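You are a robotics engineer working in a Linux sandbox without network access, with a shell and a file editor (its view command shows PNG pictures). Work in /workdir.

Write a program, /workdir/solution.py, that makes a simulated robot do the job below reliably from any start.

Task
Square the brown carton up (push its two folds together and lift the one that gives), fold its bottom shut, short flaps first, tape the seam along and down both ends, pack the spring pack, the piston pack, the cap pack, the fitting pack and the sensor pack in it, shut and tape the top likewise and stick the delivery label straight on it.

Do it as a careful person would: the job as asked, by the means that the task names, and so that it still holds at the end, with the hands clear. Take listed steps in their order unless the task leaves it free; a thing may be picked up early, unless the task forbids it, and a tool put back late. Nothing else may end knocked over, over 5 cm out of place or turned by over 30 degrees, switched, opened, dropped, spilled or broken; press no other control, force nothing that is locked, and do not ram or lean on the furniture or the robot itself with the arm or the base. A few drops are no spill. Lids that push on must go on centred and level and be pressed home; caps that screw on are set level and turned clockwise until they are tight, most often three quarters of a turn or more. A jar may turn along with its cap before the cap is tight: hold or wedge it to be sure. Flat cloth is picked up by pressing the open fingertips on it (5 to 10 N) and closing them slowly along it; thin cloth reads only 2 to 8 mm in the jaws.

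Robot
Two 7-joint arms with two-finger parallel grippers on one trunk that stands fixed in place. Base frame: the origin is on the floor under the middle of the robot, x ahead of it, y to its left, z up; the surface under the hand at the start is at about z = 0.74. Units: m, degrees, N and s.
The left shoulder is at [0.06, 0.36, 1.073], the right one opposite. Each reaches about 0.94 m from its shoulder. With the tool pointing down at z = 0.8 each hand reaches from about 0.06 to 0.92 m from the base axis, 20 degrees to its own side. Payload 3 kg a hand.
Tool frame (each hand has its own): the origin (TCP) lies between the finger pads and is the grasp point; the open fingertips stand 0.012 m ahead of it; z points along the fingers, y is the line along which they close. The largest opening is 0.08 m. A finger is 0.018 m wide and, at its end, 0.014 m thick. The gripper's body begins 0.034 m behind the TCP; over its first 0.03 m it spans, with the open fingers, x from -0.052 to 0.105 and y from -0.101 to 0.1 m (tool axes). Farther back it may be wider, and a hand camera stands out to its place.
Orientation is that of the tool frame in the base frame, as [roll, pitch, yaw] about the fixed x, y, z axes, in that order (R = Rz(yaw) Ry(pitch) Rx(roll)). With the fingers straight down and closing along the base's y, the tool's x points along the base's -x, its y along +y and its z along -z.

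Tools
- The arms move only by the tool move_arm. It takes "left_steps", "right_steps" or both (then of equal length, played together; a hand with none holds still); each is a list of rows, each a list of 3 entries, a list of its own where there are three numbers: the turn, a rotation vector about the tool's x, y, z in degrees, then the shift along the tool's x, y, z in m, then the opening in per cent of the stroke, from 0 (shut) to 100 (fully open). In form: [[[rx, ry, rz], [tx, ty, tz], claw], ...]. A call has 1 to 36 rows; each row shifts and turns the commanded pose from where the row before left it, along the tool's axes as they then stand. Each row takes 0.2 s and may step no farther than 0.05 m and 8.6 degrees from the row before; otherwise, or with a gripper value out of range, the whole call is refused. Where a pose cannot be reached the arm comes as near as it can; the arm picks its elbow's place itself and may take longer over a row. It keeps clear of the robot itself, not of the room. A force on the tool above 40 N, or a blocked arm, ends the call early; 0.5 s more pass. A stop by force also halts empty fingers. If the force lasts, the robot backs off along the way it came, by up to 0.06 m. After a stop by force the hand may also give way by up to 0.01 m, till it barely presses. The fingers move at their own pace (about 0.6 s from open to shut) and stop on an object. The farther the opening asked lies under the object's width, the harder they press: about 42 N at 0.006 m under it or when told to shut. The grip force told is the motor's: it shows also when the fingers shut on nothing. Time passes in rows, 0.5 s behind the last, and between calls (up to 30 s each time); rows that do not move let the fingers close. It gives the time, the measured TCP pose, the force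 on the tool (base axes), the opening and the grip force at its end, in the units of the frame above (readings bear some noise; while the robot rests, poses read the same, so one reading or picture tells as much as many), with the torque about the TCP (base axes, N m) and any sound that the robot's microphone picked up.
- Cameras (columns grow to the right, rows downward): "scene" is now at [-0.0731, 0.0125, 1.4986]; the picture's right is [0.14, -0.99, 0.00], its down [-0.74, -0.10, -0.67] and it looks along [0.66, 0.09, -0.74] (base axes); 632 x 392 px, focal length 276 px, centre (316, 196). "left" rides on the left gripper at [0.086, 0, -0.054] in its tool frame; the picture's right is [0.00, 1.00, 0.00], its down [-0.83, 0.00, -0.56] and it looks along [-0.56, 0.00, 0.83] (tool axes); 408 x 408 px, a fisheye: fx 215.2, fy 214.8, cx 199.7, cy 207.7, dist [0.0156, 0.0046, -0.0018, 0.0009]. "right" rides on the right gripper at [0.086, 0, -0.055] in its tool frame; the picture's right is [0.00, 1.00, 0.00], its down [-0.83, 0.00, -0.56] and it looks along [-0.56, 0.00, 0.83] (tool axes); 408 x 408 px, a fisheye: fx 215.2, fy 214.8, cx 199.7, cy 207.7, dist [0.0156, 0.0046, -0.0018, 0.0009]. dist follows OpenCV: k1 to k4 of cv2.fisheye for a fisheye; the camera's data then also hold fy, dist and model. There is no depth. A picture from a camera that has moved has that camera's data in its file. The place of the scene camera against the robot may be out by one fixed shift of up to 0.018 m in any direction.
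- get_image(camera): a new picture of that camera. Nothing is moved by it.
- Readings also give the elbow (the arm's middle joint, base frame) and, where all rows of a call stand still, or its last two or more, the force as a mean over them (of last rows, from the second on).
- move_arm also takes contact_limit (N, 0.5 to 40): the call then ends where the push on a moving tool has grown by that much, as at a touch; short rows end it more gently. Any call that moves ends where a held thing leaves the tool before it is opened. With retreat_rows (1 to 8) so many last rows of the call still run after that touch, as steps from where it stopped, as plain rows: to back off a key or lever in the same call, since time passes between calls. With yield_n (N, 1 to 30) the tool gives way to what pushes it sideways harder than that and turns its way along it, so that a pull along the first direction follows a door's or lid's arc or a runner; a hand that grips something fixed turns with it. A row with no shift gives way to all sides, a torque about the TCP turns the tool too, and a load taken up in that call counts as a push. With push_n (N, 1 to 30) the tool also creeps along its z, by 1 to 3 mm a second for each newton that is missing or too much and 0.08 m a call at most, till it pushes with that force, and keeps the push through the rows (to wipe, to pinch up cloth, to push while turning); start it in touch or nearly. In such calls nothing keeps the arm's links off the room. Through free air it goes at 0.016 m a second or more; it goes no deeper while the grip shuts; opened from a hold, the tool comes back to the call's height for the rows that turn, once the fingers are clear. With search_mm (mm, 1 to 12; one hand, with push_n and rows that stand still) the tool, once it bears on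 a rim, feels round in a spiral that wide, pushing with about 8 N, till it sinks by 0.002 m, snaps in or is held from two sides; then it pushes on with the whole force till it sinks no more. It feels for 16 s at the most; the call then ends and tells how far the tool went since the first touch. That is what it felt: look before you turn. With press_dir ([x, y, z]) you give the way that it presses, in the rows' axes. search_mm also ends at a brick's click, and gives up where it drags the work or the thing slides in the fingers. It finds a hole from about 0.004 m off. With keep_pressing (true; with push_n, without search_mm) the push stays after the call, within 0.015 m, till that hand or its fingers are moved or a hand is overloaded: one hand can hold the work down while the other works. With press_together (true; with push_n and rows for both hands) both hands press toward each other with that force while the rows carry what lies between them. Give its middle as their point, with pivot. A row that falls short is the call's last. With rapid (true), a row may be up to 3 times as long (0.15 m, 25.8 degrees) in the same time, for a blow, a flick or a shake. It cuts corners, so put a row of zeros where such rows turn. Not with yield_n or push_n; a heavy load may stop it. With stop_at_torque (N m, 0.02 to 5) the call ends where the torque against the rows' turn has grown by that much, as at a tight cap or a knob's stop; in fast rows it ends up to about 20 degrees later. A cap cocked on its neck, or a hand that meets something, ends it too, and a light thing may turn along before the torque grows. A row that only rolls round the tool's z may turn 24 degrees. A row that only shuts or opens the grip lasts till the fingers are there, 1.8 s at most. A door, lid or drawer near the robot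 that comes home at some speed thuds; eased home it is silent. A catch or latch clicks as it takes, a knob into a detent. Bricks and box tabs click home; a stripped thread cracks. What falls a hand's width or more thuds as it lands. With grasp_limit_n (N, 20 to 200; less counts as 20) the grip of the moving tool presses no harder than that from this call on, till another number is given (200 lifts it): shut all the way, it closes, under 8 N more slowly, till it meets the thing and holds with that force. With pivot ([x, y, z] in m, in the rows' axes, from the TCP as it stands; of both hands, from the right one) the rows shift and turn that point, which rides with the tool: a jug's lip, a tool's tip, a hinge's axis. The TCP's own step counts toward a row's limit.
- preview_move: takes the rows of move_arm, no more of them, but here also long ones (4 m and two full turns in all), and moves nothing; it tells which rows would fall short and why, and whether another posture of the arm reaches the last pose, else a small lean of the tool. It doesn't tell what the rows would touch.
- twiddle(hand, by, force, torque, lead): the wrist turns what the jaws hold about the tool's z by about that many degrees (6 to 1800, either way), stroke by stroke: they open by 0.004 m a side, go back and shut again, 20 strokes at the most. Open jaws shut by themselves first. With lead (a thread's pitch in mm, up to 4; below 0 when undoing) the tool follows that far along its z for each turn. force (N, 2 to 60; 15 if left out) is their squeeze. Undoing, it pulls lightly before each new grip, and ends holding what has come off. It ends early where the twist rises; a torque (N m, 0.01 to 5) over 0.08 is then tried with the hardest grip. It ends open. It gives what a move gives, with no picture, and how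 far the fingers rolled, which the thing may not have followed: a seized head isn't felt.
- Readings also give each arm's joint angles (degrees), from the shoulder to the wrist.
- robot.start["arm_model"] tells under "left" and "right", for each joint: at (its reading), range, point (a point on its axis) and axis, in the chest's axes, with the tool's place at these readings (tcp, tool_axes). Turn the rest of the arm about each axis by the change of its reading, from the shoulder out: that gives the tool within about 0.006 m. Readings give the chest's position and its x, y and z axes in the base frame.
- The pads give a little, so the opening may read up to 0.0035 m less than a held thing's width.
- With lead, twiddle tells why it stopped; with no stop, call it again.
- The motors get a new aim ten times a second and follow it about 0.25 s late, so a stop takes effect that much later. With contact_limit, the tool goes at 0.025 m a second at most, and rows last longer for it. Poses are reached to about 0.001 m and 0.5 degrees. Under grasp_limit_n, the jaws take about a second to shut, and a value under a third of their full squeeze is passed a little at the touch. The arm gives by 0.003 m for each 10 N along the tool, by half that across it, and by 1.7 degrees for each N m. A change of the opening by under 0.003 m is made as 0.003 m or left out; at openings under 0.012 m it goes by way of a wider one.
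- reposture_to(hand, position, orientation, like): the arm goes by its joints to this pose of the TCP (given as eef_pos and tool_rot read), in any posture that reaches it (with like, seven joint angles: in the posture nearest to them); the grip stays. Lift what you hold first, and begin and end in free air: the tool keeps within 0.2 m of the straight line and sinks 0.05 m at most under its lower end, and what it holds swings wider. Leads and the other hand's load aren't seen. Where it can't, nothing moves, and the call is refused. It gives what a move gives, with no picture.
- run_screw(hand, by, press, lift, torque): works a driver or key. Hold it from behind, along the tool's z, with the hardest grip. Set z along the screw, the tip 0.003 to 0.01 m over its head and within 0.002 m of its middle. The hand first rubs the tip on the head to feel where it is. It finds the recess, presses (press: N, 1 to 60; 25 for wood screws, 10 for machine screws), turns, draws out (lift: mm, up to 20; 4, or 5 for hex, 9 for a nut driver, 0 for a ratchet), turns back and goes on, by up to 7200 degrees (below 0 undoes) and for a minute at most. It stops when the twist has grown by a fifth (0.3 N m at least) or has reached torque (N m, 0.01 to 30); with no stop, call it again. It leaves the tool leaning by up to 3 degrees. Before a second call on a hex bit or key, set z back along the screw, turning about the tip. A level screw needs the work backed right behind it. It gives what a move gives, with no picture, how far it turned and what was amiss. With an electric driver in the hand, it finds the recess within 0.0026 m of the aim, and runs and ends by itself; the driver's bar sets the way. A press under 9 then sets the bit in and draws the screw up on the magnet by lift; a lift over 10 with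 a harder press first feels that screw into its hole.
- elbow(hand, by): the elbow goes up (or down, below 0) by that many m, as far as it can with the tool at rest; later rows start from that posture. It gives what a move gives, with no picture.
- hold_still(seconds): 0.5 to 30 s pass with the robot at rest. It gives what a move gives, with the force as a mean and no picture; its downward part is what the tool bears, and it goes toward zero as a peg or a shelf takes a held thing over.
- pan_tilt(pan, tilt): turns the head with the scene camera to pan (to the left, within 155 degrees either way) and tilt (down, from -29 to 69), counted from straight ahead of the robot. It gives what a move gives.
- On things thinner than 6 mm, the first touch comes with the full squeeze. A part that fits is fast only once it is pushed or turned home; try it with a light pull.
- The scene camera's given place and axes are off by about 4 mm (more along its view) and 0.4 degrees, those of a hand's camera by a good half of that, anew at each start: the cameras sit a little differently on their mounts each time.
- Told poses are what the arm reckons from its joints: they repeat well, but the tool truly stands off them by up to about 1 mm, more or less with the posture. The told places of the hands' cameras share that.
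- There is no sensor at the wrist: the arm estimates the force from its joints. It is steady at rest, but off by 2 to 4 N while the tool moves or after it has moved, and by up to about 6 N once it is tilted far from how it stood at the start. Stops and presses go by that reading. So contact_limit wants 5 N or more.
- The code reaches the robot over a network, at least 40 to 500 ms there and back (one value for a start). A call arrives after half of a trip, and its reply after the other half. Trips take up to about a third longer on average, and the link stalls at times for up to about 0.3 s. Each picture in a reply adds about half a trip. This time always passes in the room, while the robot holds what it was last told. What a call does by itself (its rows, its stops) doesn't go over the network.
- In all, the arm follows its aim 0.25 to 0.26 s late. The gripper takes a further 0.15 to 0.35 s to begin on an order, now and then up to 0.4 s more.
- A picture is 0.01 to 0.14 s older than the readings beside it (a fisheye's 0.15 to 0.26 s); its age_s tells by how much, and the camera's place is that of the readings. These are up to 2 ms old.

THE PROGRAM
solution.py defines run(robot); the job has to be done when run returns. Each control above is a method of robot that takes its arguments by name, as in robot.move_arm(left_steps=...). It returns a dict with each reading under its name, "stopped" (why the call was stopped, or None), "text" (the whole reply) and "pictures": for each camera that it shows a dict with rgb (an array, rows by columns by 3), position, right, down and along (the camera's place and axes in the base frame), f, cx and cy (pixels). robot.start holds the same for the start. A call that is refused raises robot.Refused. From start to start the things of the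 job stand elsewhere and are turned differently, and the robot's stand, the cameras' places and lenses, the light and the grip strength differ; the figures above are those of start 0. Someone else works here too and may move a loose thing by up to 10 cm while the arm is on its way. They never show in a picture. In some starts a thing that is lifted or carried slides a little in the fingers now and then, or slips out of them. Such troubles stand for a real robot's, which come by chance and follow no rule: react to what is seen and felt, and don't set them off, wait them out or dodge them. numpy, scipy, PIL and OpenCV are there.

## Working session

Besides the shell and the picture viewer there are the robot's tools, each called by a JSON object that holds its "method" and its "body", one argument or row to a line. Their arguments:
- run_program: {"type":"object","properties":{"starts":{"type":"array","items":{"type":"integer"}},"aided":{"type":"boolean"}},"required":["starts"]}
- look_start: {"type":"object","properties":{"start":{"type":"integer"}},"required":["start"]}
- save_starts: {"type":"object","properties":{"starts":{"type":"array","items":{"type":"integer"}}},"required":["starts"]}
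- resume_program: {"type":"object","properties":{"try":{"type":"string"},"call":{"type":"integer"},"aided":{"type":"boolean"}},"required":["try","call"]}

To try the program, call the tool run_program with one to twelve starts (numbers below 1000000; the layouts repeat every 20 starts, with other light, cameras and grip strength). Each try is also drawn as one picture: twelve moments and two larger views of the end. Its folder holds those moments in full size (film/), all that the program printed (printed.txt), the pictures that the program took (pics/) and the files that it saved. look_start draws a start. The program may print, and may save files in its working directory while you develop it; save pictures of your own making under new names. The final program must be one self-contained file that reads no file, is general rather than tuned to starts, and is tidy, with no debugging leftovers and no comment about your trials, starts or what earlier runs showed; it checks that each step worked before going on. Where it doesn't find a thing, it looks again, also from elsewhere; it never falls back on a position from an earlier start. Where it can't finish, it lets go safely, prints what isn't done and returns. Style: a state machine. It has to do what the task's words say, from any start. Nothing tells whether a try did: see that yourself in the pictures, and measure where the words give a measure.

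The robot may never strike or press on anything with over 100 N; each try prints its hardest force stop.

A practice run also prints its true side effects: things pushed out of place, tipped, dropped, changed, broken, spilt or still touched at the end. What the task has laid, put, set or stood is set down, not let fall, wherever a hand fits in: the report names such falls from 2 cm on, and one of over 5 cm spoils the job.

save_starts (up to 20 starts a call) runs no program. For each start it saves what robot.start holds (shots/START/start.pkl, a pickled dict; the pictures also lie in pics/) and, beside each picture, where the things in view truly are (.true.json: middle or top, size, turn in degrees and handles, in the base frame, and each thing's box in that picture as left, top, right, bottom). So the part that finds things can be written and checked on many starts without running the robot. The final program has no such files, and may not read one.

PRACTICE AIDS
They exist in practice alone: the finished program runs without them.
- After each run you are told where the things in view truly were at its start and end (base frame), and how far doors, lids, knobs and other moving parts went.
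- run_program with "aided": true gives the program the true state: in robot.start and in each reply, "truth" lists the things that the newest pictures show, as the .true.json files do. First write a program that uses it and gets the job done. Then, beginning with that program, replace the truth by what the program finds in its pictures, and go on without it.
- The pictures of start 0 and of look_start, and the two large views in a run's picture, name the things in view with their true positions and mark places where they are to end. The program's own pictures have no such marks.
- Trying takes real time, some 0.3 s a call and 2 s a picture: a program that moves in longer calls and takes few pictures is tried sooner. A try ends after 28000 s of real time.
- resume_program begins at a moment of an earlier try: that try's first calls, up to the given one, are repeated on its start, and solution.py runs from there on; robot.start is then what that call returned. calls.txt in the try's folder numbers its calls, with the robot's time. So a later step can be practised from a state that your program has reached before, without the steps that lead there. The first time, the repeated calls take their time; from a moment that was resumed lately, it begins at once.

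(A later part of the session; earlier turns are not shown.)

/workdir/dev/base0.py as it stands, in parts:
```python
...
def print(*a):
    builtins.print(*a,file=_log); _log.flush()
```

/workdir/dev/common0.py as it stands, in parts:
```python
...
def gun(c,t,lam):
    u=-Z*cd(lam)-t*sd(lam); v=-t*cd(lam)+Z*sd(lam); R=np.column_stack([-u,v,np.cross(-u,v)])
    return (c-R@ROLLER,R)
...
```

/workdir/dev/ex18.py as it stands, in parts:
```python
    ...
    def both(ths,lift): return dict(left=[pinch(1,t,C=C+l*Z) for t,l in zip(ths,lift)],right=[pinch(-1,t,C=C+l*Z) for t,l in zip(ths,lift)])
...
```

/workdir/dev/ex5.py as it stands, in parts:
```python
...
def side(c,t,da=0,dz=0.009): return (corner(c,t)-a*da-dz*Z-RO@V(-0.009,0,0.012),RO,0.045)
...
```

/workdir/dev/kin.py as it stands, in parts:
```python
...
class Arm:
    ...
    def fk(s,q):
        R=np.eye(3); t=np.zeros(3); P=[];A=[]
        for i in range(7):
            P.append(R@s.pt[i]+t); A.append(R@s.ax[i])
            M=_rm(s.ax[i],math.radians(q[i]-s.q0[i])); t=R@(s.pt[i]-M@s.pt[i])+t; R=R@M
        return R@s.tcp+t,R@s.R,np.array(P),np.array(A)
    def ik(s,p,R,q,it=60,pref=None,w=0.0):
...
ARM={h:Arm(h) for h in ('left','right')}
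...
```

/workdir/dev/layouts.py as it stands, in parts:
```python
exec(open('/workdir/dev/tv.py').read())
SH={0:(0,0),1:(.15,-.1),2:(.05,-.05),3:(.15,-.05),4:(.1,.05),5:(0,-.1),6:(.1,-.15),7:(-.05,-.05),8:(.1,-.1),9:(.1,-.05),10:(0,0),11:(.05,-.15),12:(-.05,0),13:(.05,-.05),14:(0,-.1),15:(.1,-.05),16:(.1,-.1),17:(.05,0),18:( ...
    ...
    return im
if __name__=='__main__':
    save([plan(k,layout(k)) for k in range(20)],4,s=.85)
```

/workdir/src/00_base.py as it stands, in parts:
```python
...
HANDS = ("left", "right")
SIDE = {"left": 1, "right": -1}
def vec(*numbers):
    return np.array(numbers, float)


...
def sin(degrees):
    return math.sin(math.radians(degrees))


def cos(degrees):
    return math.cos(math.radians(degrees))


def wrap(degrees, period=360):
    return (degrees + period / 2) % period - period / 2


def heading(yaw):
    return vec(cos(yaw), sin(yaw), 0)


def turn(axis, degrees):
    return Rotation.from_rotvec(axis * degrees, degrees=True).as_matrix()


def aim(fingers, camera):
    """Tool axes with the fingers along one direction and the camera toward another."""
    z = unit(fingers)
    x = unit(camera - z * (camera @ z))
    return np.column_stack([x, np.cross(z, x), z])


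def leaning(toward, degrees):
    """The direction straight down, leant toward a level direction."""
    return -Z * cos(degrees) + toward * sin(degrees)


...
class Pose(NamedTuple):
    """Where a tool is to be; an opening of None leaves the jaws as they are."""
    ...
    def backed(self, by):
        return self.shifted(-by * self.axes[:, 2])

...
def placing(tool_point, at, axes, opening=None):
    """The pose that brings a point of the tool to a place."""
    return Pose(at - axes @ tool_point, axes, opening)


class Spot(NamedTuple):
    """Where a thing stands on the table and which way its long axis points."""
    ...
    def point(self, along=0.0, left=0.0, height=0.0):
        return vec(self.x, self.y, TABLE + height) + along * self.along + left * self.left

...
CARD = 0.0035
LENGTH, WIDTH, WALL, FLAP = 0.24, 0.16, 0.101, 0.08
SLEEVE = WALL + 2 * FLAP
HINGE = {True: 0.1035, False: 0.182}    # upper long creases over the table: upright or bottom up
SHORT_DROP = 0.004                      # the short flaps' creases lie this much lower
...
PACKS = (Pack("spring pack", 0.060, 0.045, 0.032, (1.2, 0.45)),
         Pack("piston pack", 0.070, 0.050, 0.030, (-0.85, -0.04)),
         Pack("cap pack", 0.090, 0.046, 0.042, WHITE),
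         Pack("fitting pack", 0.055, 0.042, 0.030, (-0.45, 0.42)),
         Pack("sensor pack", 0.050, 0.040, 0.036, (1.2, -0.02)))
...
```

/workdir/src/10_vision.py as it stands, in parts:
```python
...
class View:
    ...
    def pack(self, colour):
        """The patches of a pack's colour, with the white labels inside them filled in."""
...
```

```bash
cd /workdir; cat > src/20_poses.py <<'EOF'
# ------------------------------------------------------------- hand poses
#
# "box" is the spot of the standing carton, "upright" tells whether its top is up, and a side
# is 1 (left) or -1 (right). "wall" is the spot of the wall that the lying carton rests on.

TIP, HALF_FINGER = 0.0125, 0.009        # fingertip ahead of the TCP, half a finger's width
OPEN = 0.08
DOWN = aim(-Z, -X)
GUN_TILT = 17                           # the gun's handle then rests against the camera
GUN_GRIP = (-0.037, -0.016, 0.027)      # on the handle, in the lying gun's axes
ROLLER = vec(-0.1795, -0.034, -0.002)   # from the grip, in the axes of a hand square to the gun


def watching(target, azimuth, lean=30, distance=0.3):
    """An open hand that points at a target from a compass direction, its camera on the low side."""
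    return Pose(target, aim(leaning(-heading(azimuth), lean), heading(azimuth)), OPEN).backed(distance)


def park_pose(box, side):
    return watching(box.point(0, 0, 0.11), box.yaw + side * 115, 34, 0.3)


def wall_spot(flat):
    return Spot(*flat.point(0, WIDTH / 2)[:2], flat.yaw)


def ridge(wall, skew):
    """The fold that rises as the carton opens."""
    return wall.point(0, -LENGTH / 2 - WIDTH * cos(skew) - CARD * sin(skew), 2 * CARD + WIDTH * sin(skew))


def fold_stop(wall, skew, standoff=0.0):
    """Fingers against the fold that stays down; they yield as the wall beside them rises."""
    room = max(0.0, 0.036 - 0.055 * cos(skew) / sin(skew))
    at = wall.point(0, LENGTH / 2 + 0.001 + CARD * sin(skew) + room + standoff, 0.0015)
    return placing(vec(-HALF_FINGER, 0, 0.012), at, aim(-Z, wall.left), 0.045)


def fold_push(wall, skew, depth):
    """Fingers that push the rising fold toward the other and lift it by friction."""
    at = ridge(wall, skew) + wall.left * depth - 0.009 * Z
    return placing(vec(-HALF_FINGER, 0, 0.012), at, aim(-Z, -wall.left), 0.045)


def fold_nest(wall, skew, push, gap, roll=15, opening=0.06):
    """One finger behind the raised fold, the other over the upper wall."""
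    depth = opening * sin(roll) - gap
    out = max(-max(depth - CARD * (1 + cos(skew)), 0) * sin(roll) / cos(roll), -depth * cos(skew) / sin(skew))
    at = ridge(wall, skew) + wall.left * (push - out) - depth * Z
    return placing(vec(0, -opening / 2, TIP), at, aim(leaning(wall.left, roll), -wall.along), opening)


def hoist_pose(wall, skew):
    """Jaws over the near edge of the lying sleeve's upper flap."""
    at = wall.point(0.022 - SLEEVE / 2, -WIDTH * cos(skew), WIDTH * sin(skew) + 1.5 * CARD)
    return Pose(at, aim(wall.along, wall.left), 0.045)


def pinch_pose(box, upright, side, angle=0.0, skew=90.0, lift=0.0):
    """Jaws over the edge of a long flap; the two hands are staggered to clear each other."""
    crease = box.point(side * (0.034 + WIDTH / 2 * cos(skew)), side * WIDTH / 2 * sin(skew), HINGE[upright] + lift)
    up = Z * cos(angle) - side * box.left * sin(angle)
    face = side * box.left * cos(angle) + Z * sin(angle)
    return Pose(crease + 0.06 * up + CARD / 2 * face, aim(-up, -box.along))


def flap_pose(crease, inward, angle, axes, radius, standoff):
    """Open fingertips on the outer face of a flap."""
    face = -inward * cos(angle) + Z * sin(angle)
    tips = crease + radius * (inward * sin(angle) + Z * cos(angle))
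    tips = tips + (CARD + standoff + HALF_FINGER * abs(axes[:, 0] @ face)) * face
    return Pose(tips, axes, OPEN).backed(TIP)


def short_flap_pose(box, upright, side, angle, standoff=0.0):
    """The left hand takes the near short flap, the right hand the far one."""
    inward = side * box.along
    crease = box.point(-side * LENGTH / 2, 0, HINGE[upright] - SHORT_DROP)
    axes = aim(leaning(inward, 15 if side > 0 else 4), -box.along)
    return flap_pose(crease, inward, angle, axes, np.interp(angle, [70, 100], [0.055, 0.04]), standoff)


def long_flap_pose(box, upright, side, angle, standoff=0.0):
    inward = -side * box.left
    crease = box.point(-side * 0.045, side * WIDTH / 2, HINGE[upright])
    return flap_pose(crease, inward, angle, aim(leaning(inward, 50), box.left), 0.048, standoff)


def short_flaps_hold(box, upright, rise):
    """The shut fingers between the short flaps, the edge of the hand's body on both."""
    edge = box.point(0, -0.022, HINGE[upright] + rise)
    return placing(vec(-0.019, 0, -0.034), edge, aim(leaning(box.left, 45), box.left), 0.0)


def seam_hold(box, upright, rise):
    """One fingertip on each long flap, at the near end."""
    at = box.point(-0.085, 0, HINGE[upright] + CARD + rise)
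    opening = np.interp(rise, [0.012, 0.055], [0.055, OPEN])
    return placing(vec(HALF_FINGER, 0, TIP), at, aim(leaning(box.along, 25), -box.along), opening)


def edge_hold(box, upright, rise):
    """Both fingertips on the shut left flap, clear of the seam."""
    crease = box.point(0.02, WIDTH / 2, HINGE[upright])
    return flap_pose(crease, -box.left, 90, aim(leaning(-box.left, 35), box.left), 0.025, rise)


def gun_grasp(gun):
    return Pose(gun.point(*GUN_GRIP), aim(-Z, -gun.along) @ turn(Y, -GUN_TILT))


def gun_axes(box, lean):
    """The axes of a hand square to the gun, whose head points down and leans to the far end."""
    head = leaning(box.along, lean)
    return np.column_stack([-head, np.cross(box.left, -head), box.left])


def roller_pose(box, upright, along, rise, lean, roller=ROLLER):
    """The gun with its roller's axis so far along the seam and so high over the shut flaps."""
    axes = gun_axes(box, lean)
    return Pose(box.point(along, 0, HINGE[upright] + CARD + rise) - axes @ roller, axes @ turn(Y, -GUN_TILT))


def squeeze_pose(middle, box, side, roll, gap):
    """Open fingertips on a long wall; roll turns the camera from up (0) over near (-90) to down."""
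    tilt = np.interp(roll, [-180, -90, -30, 0], [-8, 0, 0, 10])
    axes = aim(-side * box.left, Z * cos(roll) + box.along * sin(roll)) @ turn(Y, -tilt)
    reach = TIP * cos(tilt) + HALF_FINGER * abs(sin(tilt))
    return Pose(middle + side * box.left * (WIDTH / 2 + CARD + gap + reach), axes, OPEN)


PACKING_TILT = 22


def packing_pose(box, pack, along, left, floor, pitch):
    """A held pack just over a floor in the box; pitch points the fingers to the near end."""
    axes = turn(box.left, pitch) @ aim(leaning(-box.left, PACKING_TILT), -box.left)
    rise = 0.003 + (pack.height - 0.003) * cos(pitch) + pack.width / 2 * sin(pitch)
    return Pose(box.point(along, left, floor + rise), axes)


EOF
cat > src/30_arms.py <<'EOF'
# ------------------------------------------------------------------ motion

TWIST_MIDDLE = {"left": -45, "right": 45}


def swing_twist(hand, axes):
    """Splits an orientation into the lean of the fingers and the wrist's turn within its range."""
    axis = np.cross(-Z, axes[:, 2])
    size = np.linalg.norm(axis)
    swing = axis / max(size, 1e-9) * math.degrees(math.atan2(size, -axes[2, 2]))
    camera = turn(swing, -1) @ axes[:, 0]
    twist = math.degrees(math.atan2(-camera[1], -camera[0]))
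    return np.append(swing, TWIST_MIDDLE[hand] + wrap(twist - TWIST_MIDDLE[hand]))


def between(hand, first, last, count):
    """Even steps from one pose to another that never wind the wrist past its range."""
    places = np.linspace(first.at, last.at, count + 1)[1:]
    angles = np.linspace(swing_twist(hand, first.axes), swing_twist(hand, last.axes), count + 1)[1:]
    opening = first.opening if last.opening is None else last.opening
    return [Pose(at, turn(a[:3], 1) @ turn(Z, a[3]) @ DOWN, opening) for at, a in zip(places, angles)]


def steps_needed(hand, first, last, step):
    change = swing_twist(hand, last.axes) - swing_twist(hand, first.axes)
    turning = np.linalg.norm(change[:3]) + abs(change[3])
    return max(1, math.ceil(np.linalg.norm(last.at - first.at) / step), math.ceil(turning / 8.4))


EOF
cat > dev/ikt.py <<'EOF'
import sys; sys.path.insert(0,'/workdir/dev')
from kin import ARM
exec(open('/workdir/dev/tv.py').read()); exec(open('/workdir/src/20_poses.py').read()); exec(open('/workdir/src/30_arms.py').read())
def path(h,poses,q=None):
    A=ARM[h]; q=A.q0 if q is None else q; p,R,_,_=A.fk(q); cur=Pose(p,R,.08); worst=0; mg=99; wj=0; reach=0
    for t in poses:
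        for s in between(h,cur,t,steps_needed(h,cur,t,.045)):
            q,e=A.ik(s.at,s.axes,q,3,w=.5); q,e=A.ik(s.at,s.axes,q,15)
            worst=max(worst,e); m=np.minimum(q-A.lo,A.hi-q)
            if m.min()<mg: mg=m.min(); wj=m.argmin()+1
            reach=max(reach,np.linalg.norm(s.at-.207*s.axes[:,2]-vec(.06,.36*SIDE[h],1.073)))
        cur=t
    return ('%s%2.0f(j%d) %.2f'%('!' if worst>.002 else ' ',mg,wj,reach)),q
def seqs(b):
    L,R=park_pose(b,1),park_pose(b,-1); S={}
    for u in (False,True):
        n='T' if u else 'B'
        S['near'+n]=('right',[R,roller_pose(b,u,.125,-.055,5),roller_pose(b,u,.12,.007,8),roller_pose(b,u,-.12,.007,20),roller_pose(b,u,-.144,.008,40),roller_pose(b,u,-.144,-.012,82),roller_pose(b,u,-.145,-.05,82)])
    S['pack']=('left',[L,packing_pose(b,PACKS[0],-.03,-.015,.2,28),packing_pose(b,PACKS[0],-.042,-.015,.007,28),packing_pose(b,PACKS[0],.015,-.015,.007,0),packing_pose(b,PACKS[0],.015,-.015,.2,0)])
    S['pinchL']=('left',[L,pinch_pose(b,True,1,0,72),pinch_pose(b,True,1,-90,lift=.08)])
    S['pinchR']=('right',[R,pinch_pose(b,True,-1,0,72),pinch_pose(b,True,-1,-90,lift=.08)])
    S['farR']=('right',[R,short_flap_pose(b,True,-1,0,.012),short_flap_pose(b,True,-1,95)])
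    S['H']=('right',[R,short_flaps_hold(b,True,0),long_flap_pose(b,True,-1,-46),long_flap_pose(b,True,-1,90)])
    S['K']=('left',[L,seam_hold(b,True,0),edge_hold(b,True,0),long_flap_pose(b,True,1,-46)])
    for h in HANDS:
        S['flip'+h[0]]=(h,[park_pose(b,SIDE[h])]+[squeeze_pose(b.point(s,0,z),b,SIDE[h],r,g) for s,z,r,g in((-.045,.165,-180,.02),(-.02,.25,-135,0),(.07,.17,-90,0),(0,.17,-90,0),(0,.21,-45,0),(.04,.09,0,0),(.04,.09,0,.03))])
    return S
if __name__=='__main__':
  first=1
  for yaw in (0,10,20):
    for x,y in ((.55,-.15),(.55,-.22),(.59,-.15),(.59,-.22),(.63,-.1),(.63,-.16),(.63,-.22),(.66,-.14)):
        S=seqs(Spot(x,y,yaw))
        if first: print(' '*14,*['%-12s'%k for k in S]); first=0
        print('%2d %.2f %5.2f '%(yaw,x,y),*[path(*v)[0] for v in S.values()])
EOF
time python3 dev/ikt.py
```

```text
               nearB        nearT        pack         pinchL       pinchR       farR         H            K            flipl        flipr       
 0 0.55 -0.15  ! 1(j4) 0.63 ! 1(j2) 0.63   6(j7) 0.71  36(j4) 0.70  22(j4) 0.52  23(j4) 0.68  23(j4) 0.54  31(j7) 0.61  36(j4) 0.62  23(j4) 0.59
 0 0.55 -0.22  ! 2(j4) 0.63 ! 2(j4) 0.63   2(j7) 0.76  33(j2) 0.74  22(j4) 0.52  26(j4) 0.67  25(j4) 0.56  33(j6) 0.66  38(j4) 0.65  26(j4) 0.61
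 0 0.59 -0.15  ! 1(j2) 0.67 ! 2(j4) 0.67   5(j7) 0.74  39(j4) 0.73  29(j4) 0.54  30(j4) 0.72  30(j4) 0.58  38(j2) 0.64  39(j4) 0.66  30(j4) 0.63
 0 0.59 -0.22  ! 1(j4) 0.67 ! 1(j4) 0.67 ! 2(j7) 0.79  36(j2) 0.77  29(j4) 0.56  32(j4) 0.71  32(j4) 0.60  38(j6) 0.68  40(j4) 0.68  32(j4) 0.64
 0 0.63 -0.10    1(j4) 0.71   2(j4) 0.71   4(j7) 0.75  40(j4) 0.74  37(j4) 0.56  37(j4) 0.78  37(j4) 0.62  38(j2) 0.65  40(j4) 0.68  37(j4) 0.66
 0 0.63 -0.16  ! 1(j2) 0.71   1(j4) 0.71   2(j7) 0.78  40(j4) 0.77  36(j4) 0.58  37(j4) 0.76  37(j4) 0.63  39(j2) 0.68  40(j4) 0.70  37(j4) 0.67
 0 0.63 -0.22  ! 2(j4) 0.71 ! 1(j4) 0.71 ! 2(j7) 0.82  29(j4) 0.81  37(j4) 0.59  38(j4) 0.74  38(j4) 0.64  39(j2) 0.71  36(j2) 0.72  38(j4) 0.68
 0 0.66 -0.14    1(j4) 0.74   4(j4) 0.74   1(j7) 0.80  41(j4) 0.78  41(j4) 0.60  39(j2) 0.79  41(j4) 0.65  40(j2) 0.70  40(j2) 0.72  41(j4) 0.69
10 0.55 -0.15  ! 2(j4) 0.66 ! 2(j4) 0.66   3(j7) 0.70   8(j2) 0.68  27(j4) 0.56  32(j4) 0.69  31(j4) 0.59  18(j6) 0.63  32(j4) 0.57  32(j4) 0.64
10 0.55 -0.22    1(j4) 0.66   1(j4) 0.66 ! 1(j7) 0.74   3(j2) 0.73  26(j4) 0.58  34(j4) 0.67  33(j4) 0.60  17(j6) 0.69  34(j5) 0.60  34(j4) 0.65
10 0.59 -0.15  ! 1(j4) 0.70 ! 2(j4) 0.70   3(j7) 0.73  26(j2) 0.71  35(j4) 0.59  39(j4) 0.73  39(j4) 0.63  25(j6) 0.65  36(j4) 0.60  39(j4) 0.68
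10 0.59 -0.22    1(j4) 0.70   4(j4) 0.70 ! 1(j7) 0.77   9(j2) 0.76  34(j4) 0.61  39(j4) 0.71  39(j4) 0.64  23(j6) 0.71  39(j4) 0.63  39(j4) 0.69
10 0.63 -0.10  ! 2(j4) 0.75   6(j4) 0.75   3(j7) 0.73  38(j4) 0.72  43(j4) 0.62  42(j2) 0.78  43(j4) 0.67  33(j6) 0.63  38(j4) 0.63  42(j2) 0.71
10 0.63 -0.16  ! 1(j4) 0.74   6(j4) 0.74 ! 1(j7) 0.77  31(j2) 0.75  42(j4) 0.63  43(j4) 0.76  43(j4) 0.67  30(j6) 0.68  40(j4) 0.64  40(j2) 0.72
10 0.63 -0.22    3(j4) 0.74  10(j4) 0.74 ! 1(j7) 0.80  13(j2) 0.79  42(j4) 0.65  42(j4) 0.75  42(j4) 0.68  29(j6) 0.73  35(j2) 0.67  37(j2) 0.73
10 0.66 -0.14    4(j4) 0.77  10(j4) 0.77 ! 2(j7) 0.78  38(j2) 0.77  44(j4) 0.66  36(j2) 0.80  44(j4) 0.70  34(j6) 0.68  40(j4) 0.67  36(j2) 0.74
20 0.55 -0.15    1(j4) 0.69   4(j4) 0.69 ! 2(j7) 0.68   5(j2) 0.67  32(j4) 0.61  40(j4) 0.69  40(j4) 0.64   4(j6) 0.66  18(j5) 0.52  40(j4) 0.68
20 0.55 -0.22    5(j4) 0.69  10(j4) 0.69 ! 1(j7) 0.73   2(j6) 0.71  30(j4) 0.63  40(j4) 0.67  40(j4) 0.65   6(j6) 0.72  15(j5) 0.55  38(j2) 0.69
20 0.59 -0.15    4(j4) 0.73  10(j4) 0.73 ! 2(j7) 0.71   2(j2) 0.70  39(j4) 0.65  43(j4) 0.73  43(j4) 0.68   5(j6) 0.68  24(j5) 0.56  37(j2) 0.72
20 0.59 -0.22   11(j4) 0.73  16(j4) 0.73 ! 1(j7) 0.76   4(j6) 0.74  37(j4) 0.67  43(j4) 0.71  43(j4) 0.69   7(j6) 0.74 ! 1(j6) 0.59  34(j2) 0.73
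20 0.63 -0.10    8(j4) 0.78  14(j4) 0.78 ! 2(j7) 0.72   5(j2) 0.70  45(j4) 0.68  41(j2) 0.79  45(j4) 0.71  15(j6) 0.66  32(j5) 0.58  32(j2) 0.76
20 0.63 -0.16   11(j4) 0.77  17(j4) 0.77 ! 1(j7) 0.75   4(j2) 0.74  45(j4) 0.69  45(j4) 0.76  45(j4) 0.72  14(j6) 0.71  30(j5) 0.60  30(j2) 0.76
20 0.63 -0.22   17(j4) 0.77  21(j4) 0.77 ! 1(j7) 0.79   1(j2) 0.77  44(j4) 0.70  44(j4) 0.75  44(j4) 0.72  15(j6) 0.76 ! 1(j2) 0.62  26(j2) 0.77
20 0.66 -0.14   15(j4) 0.80  20(j4) 0.80 ! 1(j7) 0.77   4(j2) 0.75  44(j2) 0.71  35(j2) 0.80  45(j4) 0.75  19(j6) 0.71  35(j5) 0.62  23(j2) 0.79
real	0m18.223s
user	0m18.153s
sys	0m0.108s
```

```bash
cd /workdir; for r in 024 027 031 032 039 043 044; do echo "== $r"; grep -h -E '^ +(left|right) ' runs/${r}*/log.txt | sed -E 's/ F \[.* o [0-9.]+ [0-9.]+//' | head -8; done
```

```text
== 024
    left [0.6398, -0.0521, 0.9828] [-179.9, 0.3, 180.0] [17.8, 35.5, 22.9, 83.5, -14.6, 63.6, 43.3]
    right [0.533, -0.2098, 1.041] [-179.8, 0.0, 179.9] [5.1, -6.8, 12.3, 131.0, 1.5, 55.8, 16.6]
    left [0.6183, 0.0103, 0.9208] [-89.6, 0.0, -180.0] [-44.2, 80.1, 73.1, 113.9, 42.2, 29.3, -43.5]
    right [0.5554, -0.2732, 0.9218] [90.0, 0.0, 179.5] [-18.2, 29.4, 3.6, 124.3, 76.2, 94.9, -64.0]
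   left bottom flap [0.495, -0.131, 0.959] 0.0 [0.495, -0.131, 0.918] [0.01, 1.0, 0.0] None None
   right bottom flap [0.739, -0.131, 0.959] -0.0 [0.739, -0.131, 0.918] [-0.01, -1.0, 0.0] None None
   left wall [0.495, -0.131, 0.871] 89.2 [0.498, -0.051, 0.871] [0.0, 0.0, 1.0] None None
   right wall [0.739, -0.131, 0.871] 89.2 [0.736, -0.211, 0.871] [0.0, 0.0, 1.0] None None
== 027
    left [0.5566, 0.0103, 0.9397] [-179.6, 50.1, 94.1] [-18.9, 24.0, 51.3, 125.8, 66.4, 26.1, -118.9]
    right [0.6105, -0.1177, 0.9174] [179.8, -44.4, 94.1] [-4.7, 22.2, 21.0, 119.3, 55.0, 45.5, 58.4]
    left [0.5641, -0.0936, 0.9433] [179.8, 50.1, 94.0] [-4.4, 33.3, 48.5, 114.7, 58.5, 16.7, -107.5]
    right [0.6595, -0.1704, 0.9442] [-179.8, -49.9, 94.0] [-8.6, 25.8, 16.8, 109.8, 53.6, 57.4, 57.3]
   right bottom flap [0.695, -0.132, 0.921] 86.2 [0.736, -0.129, 0.918] [0.09, -1.0, 0.0] None None
   left bottom flap [0.533, -0.148, 0.921] 86.1 [0.493, -0.152, 0.918] [-0.09, 1.0, 0.0] None None
   right wall [0.736, -0.128, 0.871] 89.9 [0.741, -0.208, 0.871] [0.0, 0.0, 1.0] None None
   left wall [0.493, -0.152, 0.871] 89.9 [0.487, -0.072, 0.871] [0.0, 0.0, 1.0] None None
== 031
    left [0.6304, -0.0169, 0.9169] [53.9, -62.5, 68.5] [-24.9, 57.7, 51.1, 116.9, 128.7, 63.5, 9.2]
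    right [0.6712, -0.1323, 1.1174] [155.6, -70.8, 118.7] [-12.5, 18.5, 19.2, 103.7, 70.9, 75.8, 53.2]
== 032
    left [0.6295, -0.077, 0.9389] [179.8, 35.2, 95.7] [-12.0, 45.1, 52.2, 105.0, -10.3, 23.8, -51.3]
    right [0.3744, -0.1609, 1.0014] [105.6, -39.6, 162.1] [-12.6, -21.1, 17.4, 168.1, 96.4, 79.0, -16.0]
    left [0.6293, -0.0769, 0.9391] [179.9, 35.2, 95.8] [-12.1, 45.0, 52.2, 105.0, -10.3, 23.8, -51.3]
    right [0.5512, -0.3767, 1.1029] [149.6, -69.3, 124.3] [-27.4, 6.2, 2.9, 119.4, 59.5, 99.7, 36.8]
== 039
== 043
    left [0.6158, -0.0535, 0.8409] [-179.8, -60.7, -84.8] [-14.5, 56.5, 53.3, 106.5, 64.9, 16.0, 46.6]
    right [0.6327, -0.2512, 0.8411] [179.4, -60.2, 95.9] [-14.5, 36.8, 11.5, 110.4, 59.8, 65.7, 37.5]
== 044
    left [0.6457, -0.068, 0.9626] [179.6, -0.3, -174.4] [11.5, 43.3, 34.5, 78.1, -25.2, 66.8, 54.4]
    right [0.5938, -0.2355, 0.9632] [-179.7, -0.1, -174.4] [-2.1, 8.2, 15.5, 125.5, -3.3, 46.8, 9.9]
    left [0.645, -0.0678, 0.903] [179.6, -0.2, -174.5] [12.5, 46.9, 32.3, 80.6, -26.8, 60.6, 55.4]
    right [0.5937, -0.2361, 0.9033] [-179.8, -0.2, -174.4] [-1.3, 14.5, 14.4, 127.4, -6.0, 38.9, 11.8]
    left [0.6411, -0.0075, 0.9219] [-90.5, 0.0, -174.7] [-44.8, 97.9, 79.6, 113.9, 9.8, 15.4, -22.1]
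    right [0.5993, -0.2959, 0.9221] [90.6, -0.2, -174.7] [-42.8, 41.2, 30.2, 111.5, 58.9, 87.1, -53.5]
   right top flap [0.498, -0.162, 0.88] -0.0 [0.498, -0.162, 0.839] [-0.1, 1.0, 0.0] None None
   right wall [0.498, -0.162, 0.792] 89.9 [0.507, -0.242, 0.792] [0.0, 0.0, -1.0] None None
```

```bash
cd /workdir; ls -d runs/01[5-9]*; cut -c1-190 runs/018*/log.txt | grep -v '^   ' | head -44; grep -n -A8 'put\b\|gripped\|down' runs/040*/solution.py | tail -32 | cut -c1-220
```

```text
runs/015_start0
runs/016_start13
runs/017_start13
runs/018_start13
runs/019_start13
down t=27.1 FL [1.2, 2.1, -0.6] FR [0.9, -0.2, 0.0] C=[0.562, -0.138, 0.742] yaw -84 tilt 0 left_wall=2
squeeze 2 0.015 t=28.3 FL [-1.6, 14.7, 4.1] FR [3.3, -17.7, -1.4] C=[0.561, -0.131, 0.742] yaw -84 tilt 0 left_wall=2
squeeze 2 0.026 t=29.4 FL [-4.4, 25.5, 7.1] FR [4.7, -29.4, 1.3] C=[0.562, -0.126, 0.742] yaw -84 tilt 0 left_wall=2.5
squeeze 2.5 0.026 t=30.2 FL [-4.1, 25.5, 6.6] FR [4.8, -28.6, 0.5] C=[0.562, -0.126, 0.742] yaw -84 tilt 0 left_wall=2.6
squeeze 3 0.026 t=31.0 FL [-3.9, 25.4, 6.4] FR [4.9, -27.9, -0.1] C=[0.562, -0.126, 0.742] yaw -84 tilt 0 left_wall=3.4
squeeze 4 0.026 t=31.8 FL [-4.0, 25.8, 6.5] FR [5.4, -27.0, 0.5] C=[0.562, -0.125, 0.742] yaw -84 tilt 0 left_wall=4.6
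squeeze 6 0.026 t=32.6 FL [-3.8, 25.6, 5.9] FR [4.8, -25.9, 0.8] C=[0.562, -0.125, 0.742] yaw -84 tilt 0 left_wall=6.4
squeeze 10 0.022 t=33.6 FL [-2.4, 24.2, 5.6] FR [5.5, -20.9, 0.1] C=[0.562, -0.126, 0.742] yaw -84 tilt 0 left_wall=10.9
squeeze 20 0.014 t=35.1 FL [0.2, 15.7, 3.0] FR [3.2, -13.9, 1.3] C=[0.562, -0.131, 0.742] yaw -84 tilt 0 left_wall=21
squeeze 30 0.008 t=36.5 FL [0.5, 9.2, 0.7] FR [1.4, -8.8, 0.7] C=[0.562, -0.134, 0.742] yaw -84 tilt 0 left_wall=30.6
squeeze 45 0.005 t=38.1 FL [0.3, 7.1, -1.8] FR [1.6, -5.4, 2.5] C=[0.561, -0.136, 0.742] yaw -84 tilt 0 left_wall=45.4
squeeze 30 0 t=39.9 FL [0.5, 2.9, -1.3] FR [1.3, -1.4, 1.8] C=[0.561, -0.138, 0.742] yaw -84 tilt 0 left_wall=29.3
squeeze 15 0 t=41.8 FL [0.8, 2.1, -0.9] FR [1.8, -0.5, 0.7] C=[0.561, -0.137, 0.742] yaw -84 tilt 0 left_wall=12.4
squeeze 10 -0.01 t=43.0 FL [0.9, 2.1, -0.9] FR [2.0, -1.8, -0.1] C=[0.561, -0.137, 0.742] yaw -84 tilt 0 left_wall=12.4
nest t=47.5 FL [0.7, 1.4, 0.2] FR [0.1, -1.5, -2.0] C=[0.561, -0.138, 0.742] yaw -84 tilt 0 left_wall=11.9
lift 30 t=50.1 FL [0.1, 4.4, 0.4] FR [3.2, -6.9, 1.7] C=[0.561, -0.135, 0.742] yaw -84 tilt 0 left_wall=28.7
lift 50 t=52.7 FL [0.4, 6.9, -0.8] FR [1.6, -7.2, 4.9] C=[0.562, -0.134, 0.742] yaw -84 tilt 0 left_wall=47.7
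lift 60 t=54.3 FL [-0.3, 10.2, 4.4] FR [0.7, -12.4, 5.7] C=[0.562, -0.134, 0.742] yaw -84 tilt 0 left_wall=57
lift 70 t=56.0 FL [-3.1, 8.9, 12.1] FR [1.3, -13.4, 8.0] C=[0.562, -0.134, 0.742] yaw -84 tilt 0 left_wall=67.3
lift 80 t=57.6 FL [-1.3, 12.3, 12.6] FR [-0.1, -12.2, 13.8] C=[0.562, -0.134, 0.742] yaw -84 tilt 0 left_wall=77.6
lift 90 t=59.2 FL [-0.9, 14.1, 9.3] FR [-6.6, -9.2, 30.2] C=[0.562, -0.134, 0.742] yaw -84 tilt 0 left_wall=87.2
left off t=61.0 FL [1.6, -0.5, -0.1] FR [-5.0, -4.7, 29.6] C=[0.562, -0.134, 0.742] yaw -84 tilt 0 left_wall=88.4 right_wall=88.4
over 105 t=65.6 FL [0.5, 0.8, -2.1] FR [-4.2, 2.7, 32.8] C=[0.562, -0.134, 0.742] yaw -84 tilt 0 left_wall=101.9 right_wall=101.9
over 120 t=67.2 FL [1.6, -0.3, -0.4] FR [1.4, 0.3, 0.6] C=[0.564, -0.154, 0.742] yaw -84 tilt 0 left_wall=125.3 right_wall=125.3
over 135 t=68.8 FL [1.6, -0.3, -0.4] FR [1.0, -0.6, 1.1] C=[0.568, -0.181, 0.742] yaw -84 tilt 0 left_wall=135 right_wall=135
STOP t=70.5 stop= stopped in row 5 (right hand): the force on the tool passed its limit at 49 N (the readings are from after the stop); the commanded pose is now the measured one
STOP t=70.5 stopped in row 5 (right hand): the force on the tool passed  FL [0.5, 1.4, -0.2] FR [-0.3, 1.0, 1.2] C=[0.569, -0.179, 0.742] yaw -84 tilt 0 right_wall=135
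Traceback (most recent call last):
  File "solution.py", line 114, in run
  File "solution.py", line 159, in main
  File "solution.py", line 61, in go
RuntimeError: stopped in row 5 (right hand): the force on the tool passed its limit at 49 N (the readings are from after the stop); the commanded pose is now the measured one

real 95.26695609092712
160:        b.go(right=(g+dz*Z,R),step=0.01); ft(b,'right','down %g'%dz)
161-    b.grip('right',0.05); b.go(right=(g+0.2*Z,R)); b.look('scene','s1'); print(b.truth('red tape gun')); allang(b,'free')
162-    C=V(0.675,-0.135,0.865); a=V(cd(5.4),sd(5.4),0); w=np.cross(Z,a)
163-    def both(C,phi,gap): return dict(left=flip_pose(C,w,a,1,phi,gap),right=flip_pose(C,w,a,-1,phi,gap))
164-    G=both(C+0.15*Z,-180,0.08)
165-    b.go(left=G['left'],right=[(V(0.62,-0.42,1.02),yawR(60),0.08),G['right']]); b.show('above')
166-    b.go(**both(C,-180,0.03)); b.look('scene','s2'); allang(b,'beside'); b.show()
167-    b.go(**both(C,-180,-0.005),step=0.01); allang(b,'squeeze')
168-    C2=V(0.62,-0.15,0.96)
--
175:        b.go(**both(V(0.62,-0.15,z),0,-0.005),step=0.02); allang(b,'down %g'%z)
176-    b.look('scene','s4'); b.show()
177-    b.go(**both(V(0.62,-0.15,0.80),0,0.03),step=0.01); b.go(**both(V(0.62,-0.15,1.0),0,0.1)); b.look('scene','s5'); allang(b,'free'); carton(b)
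```

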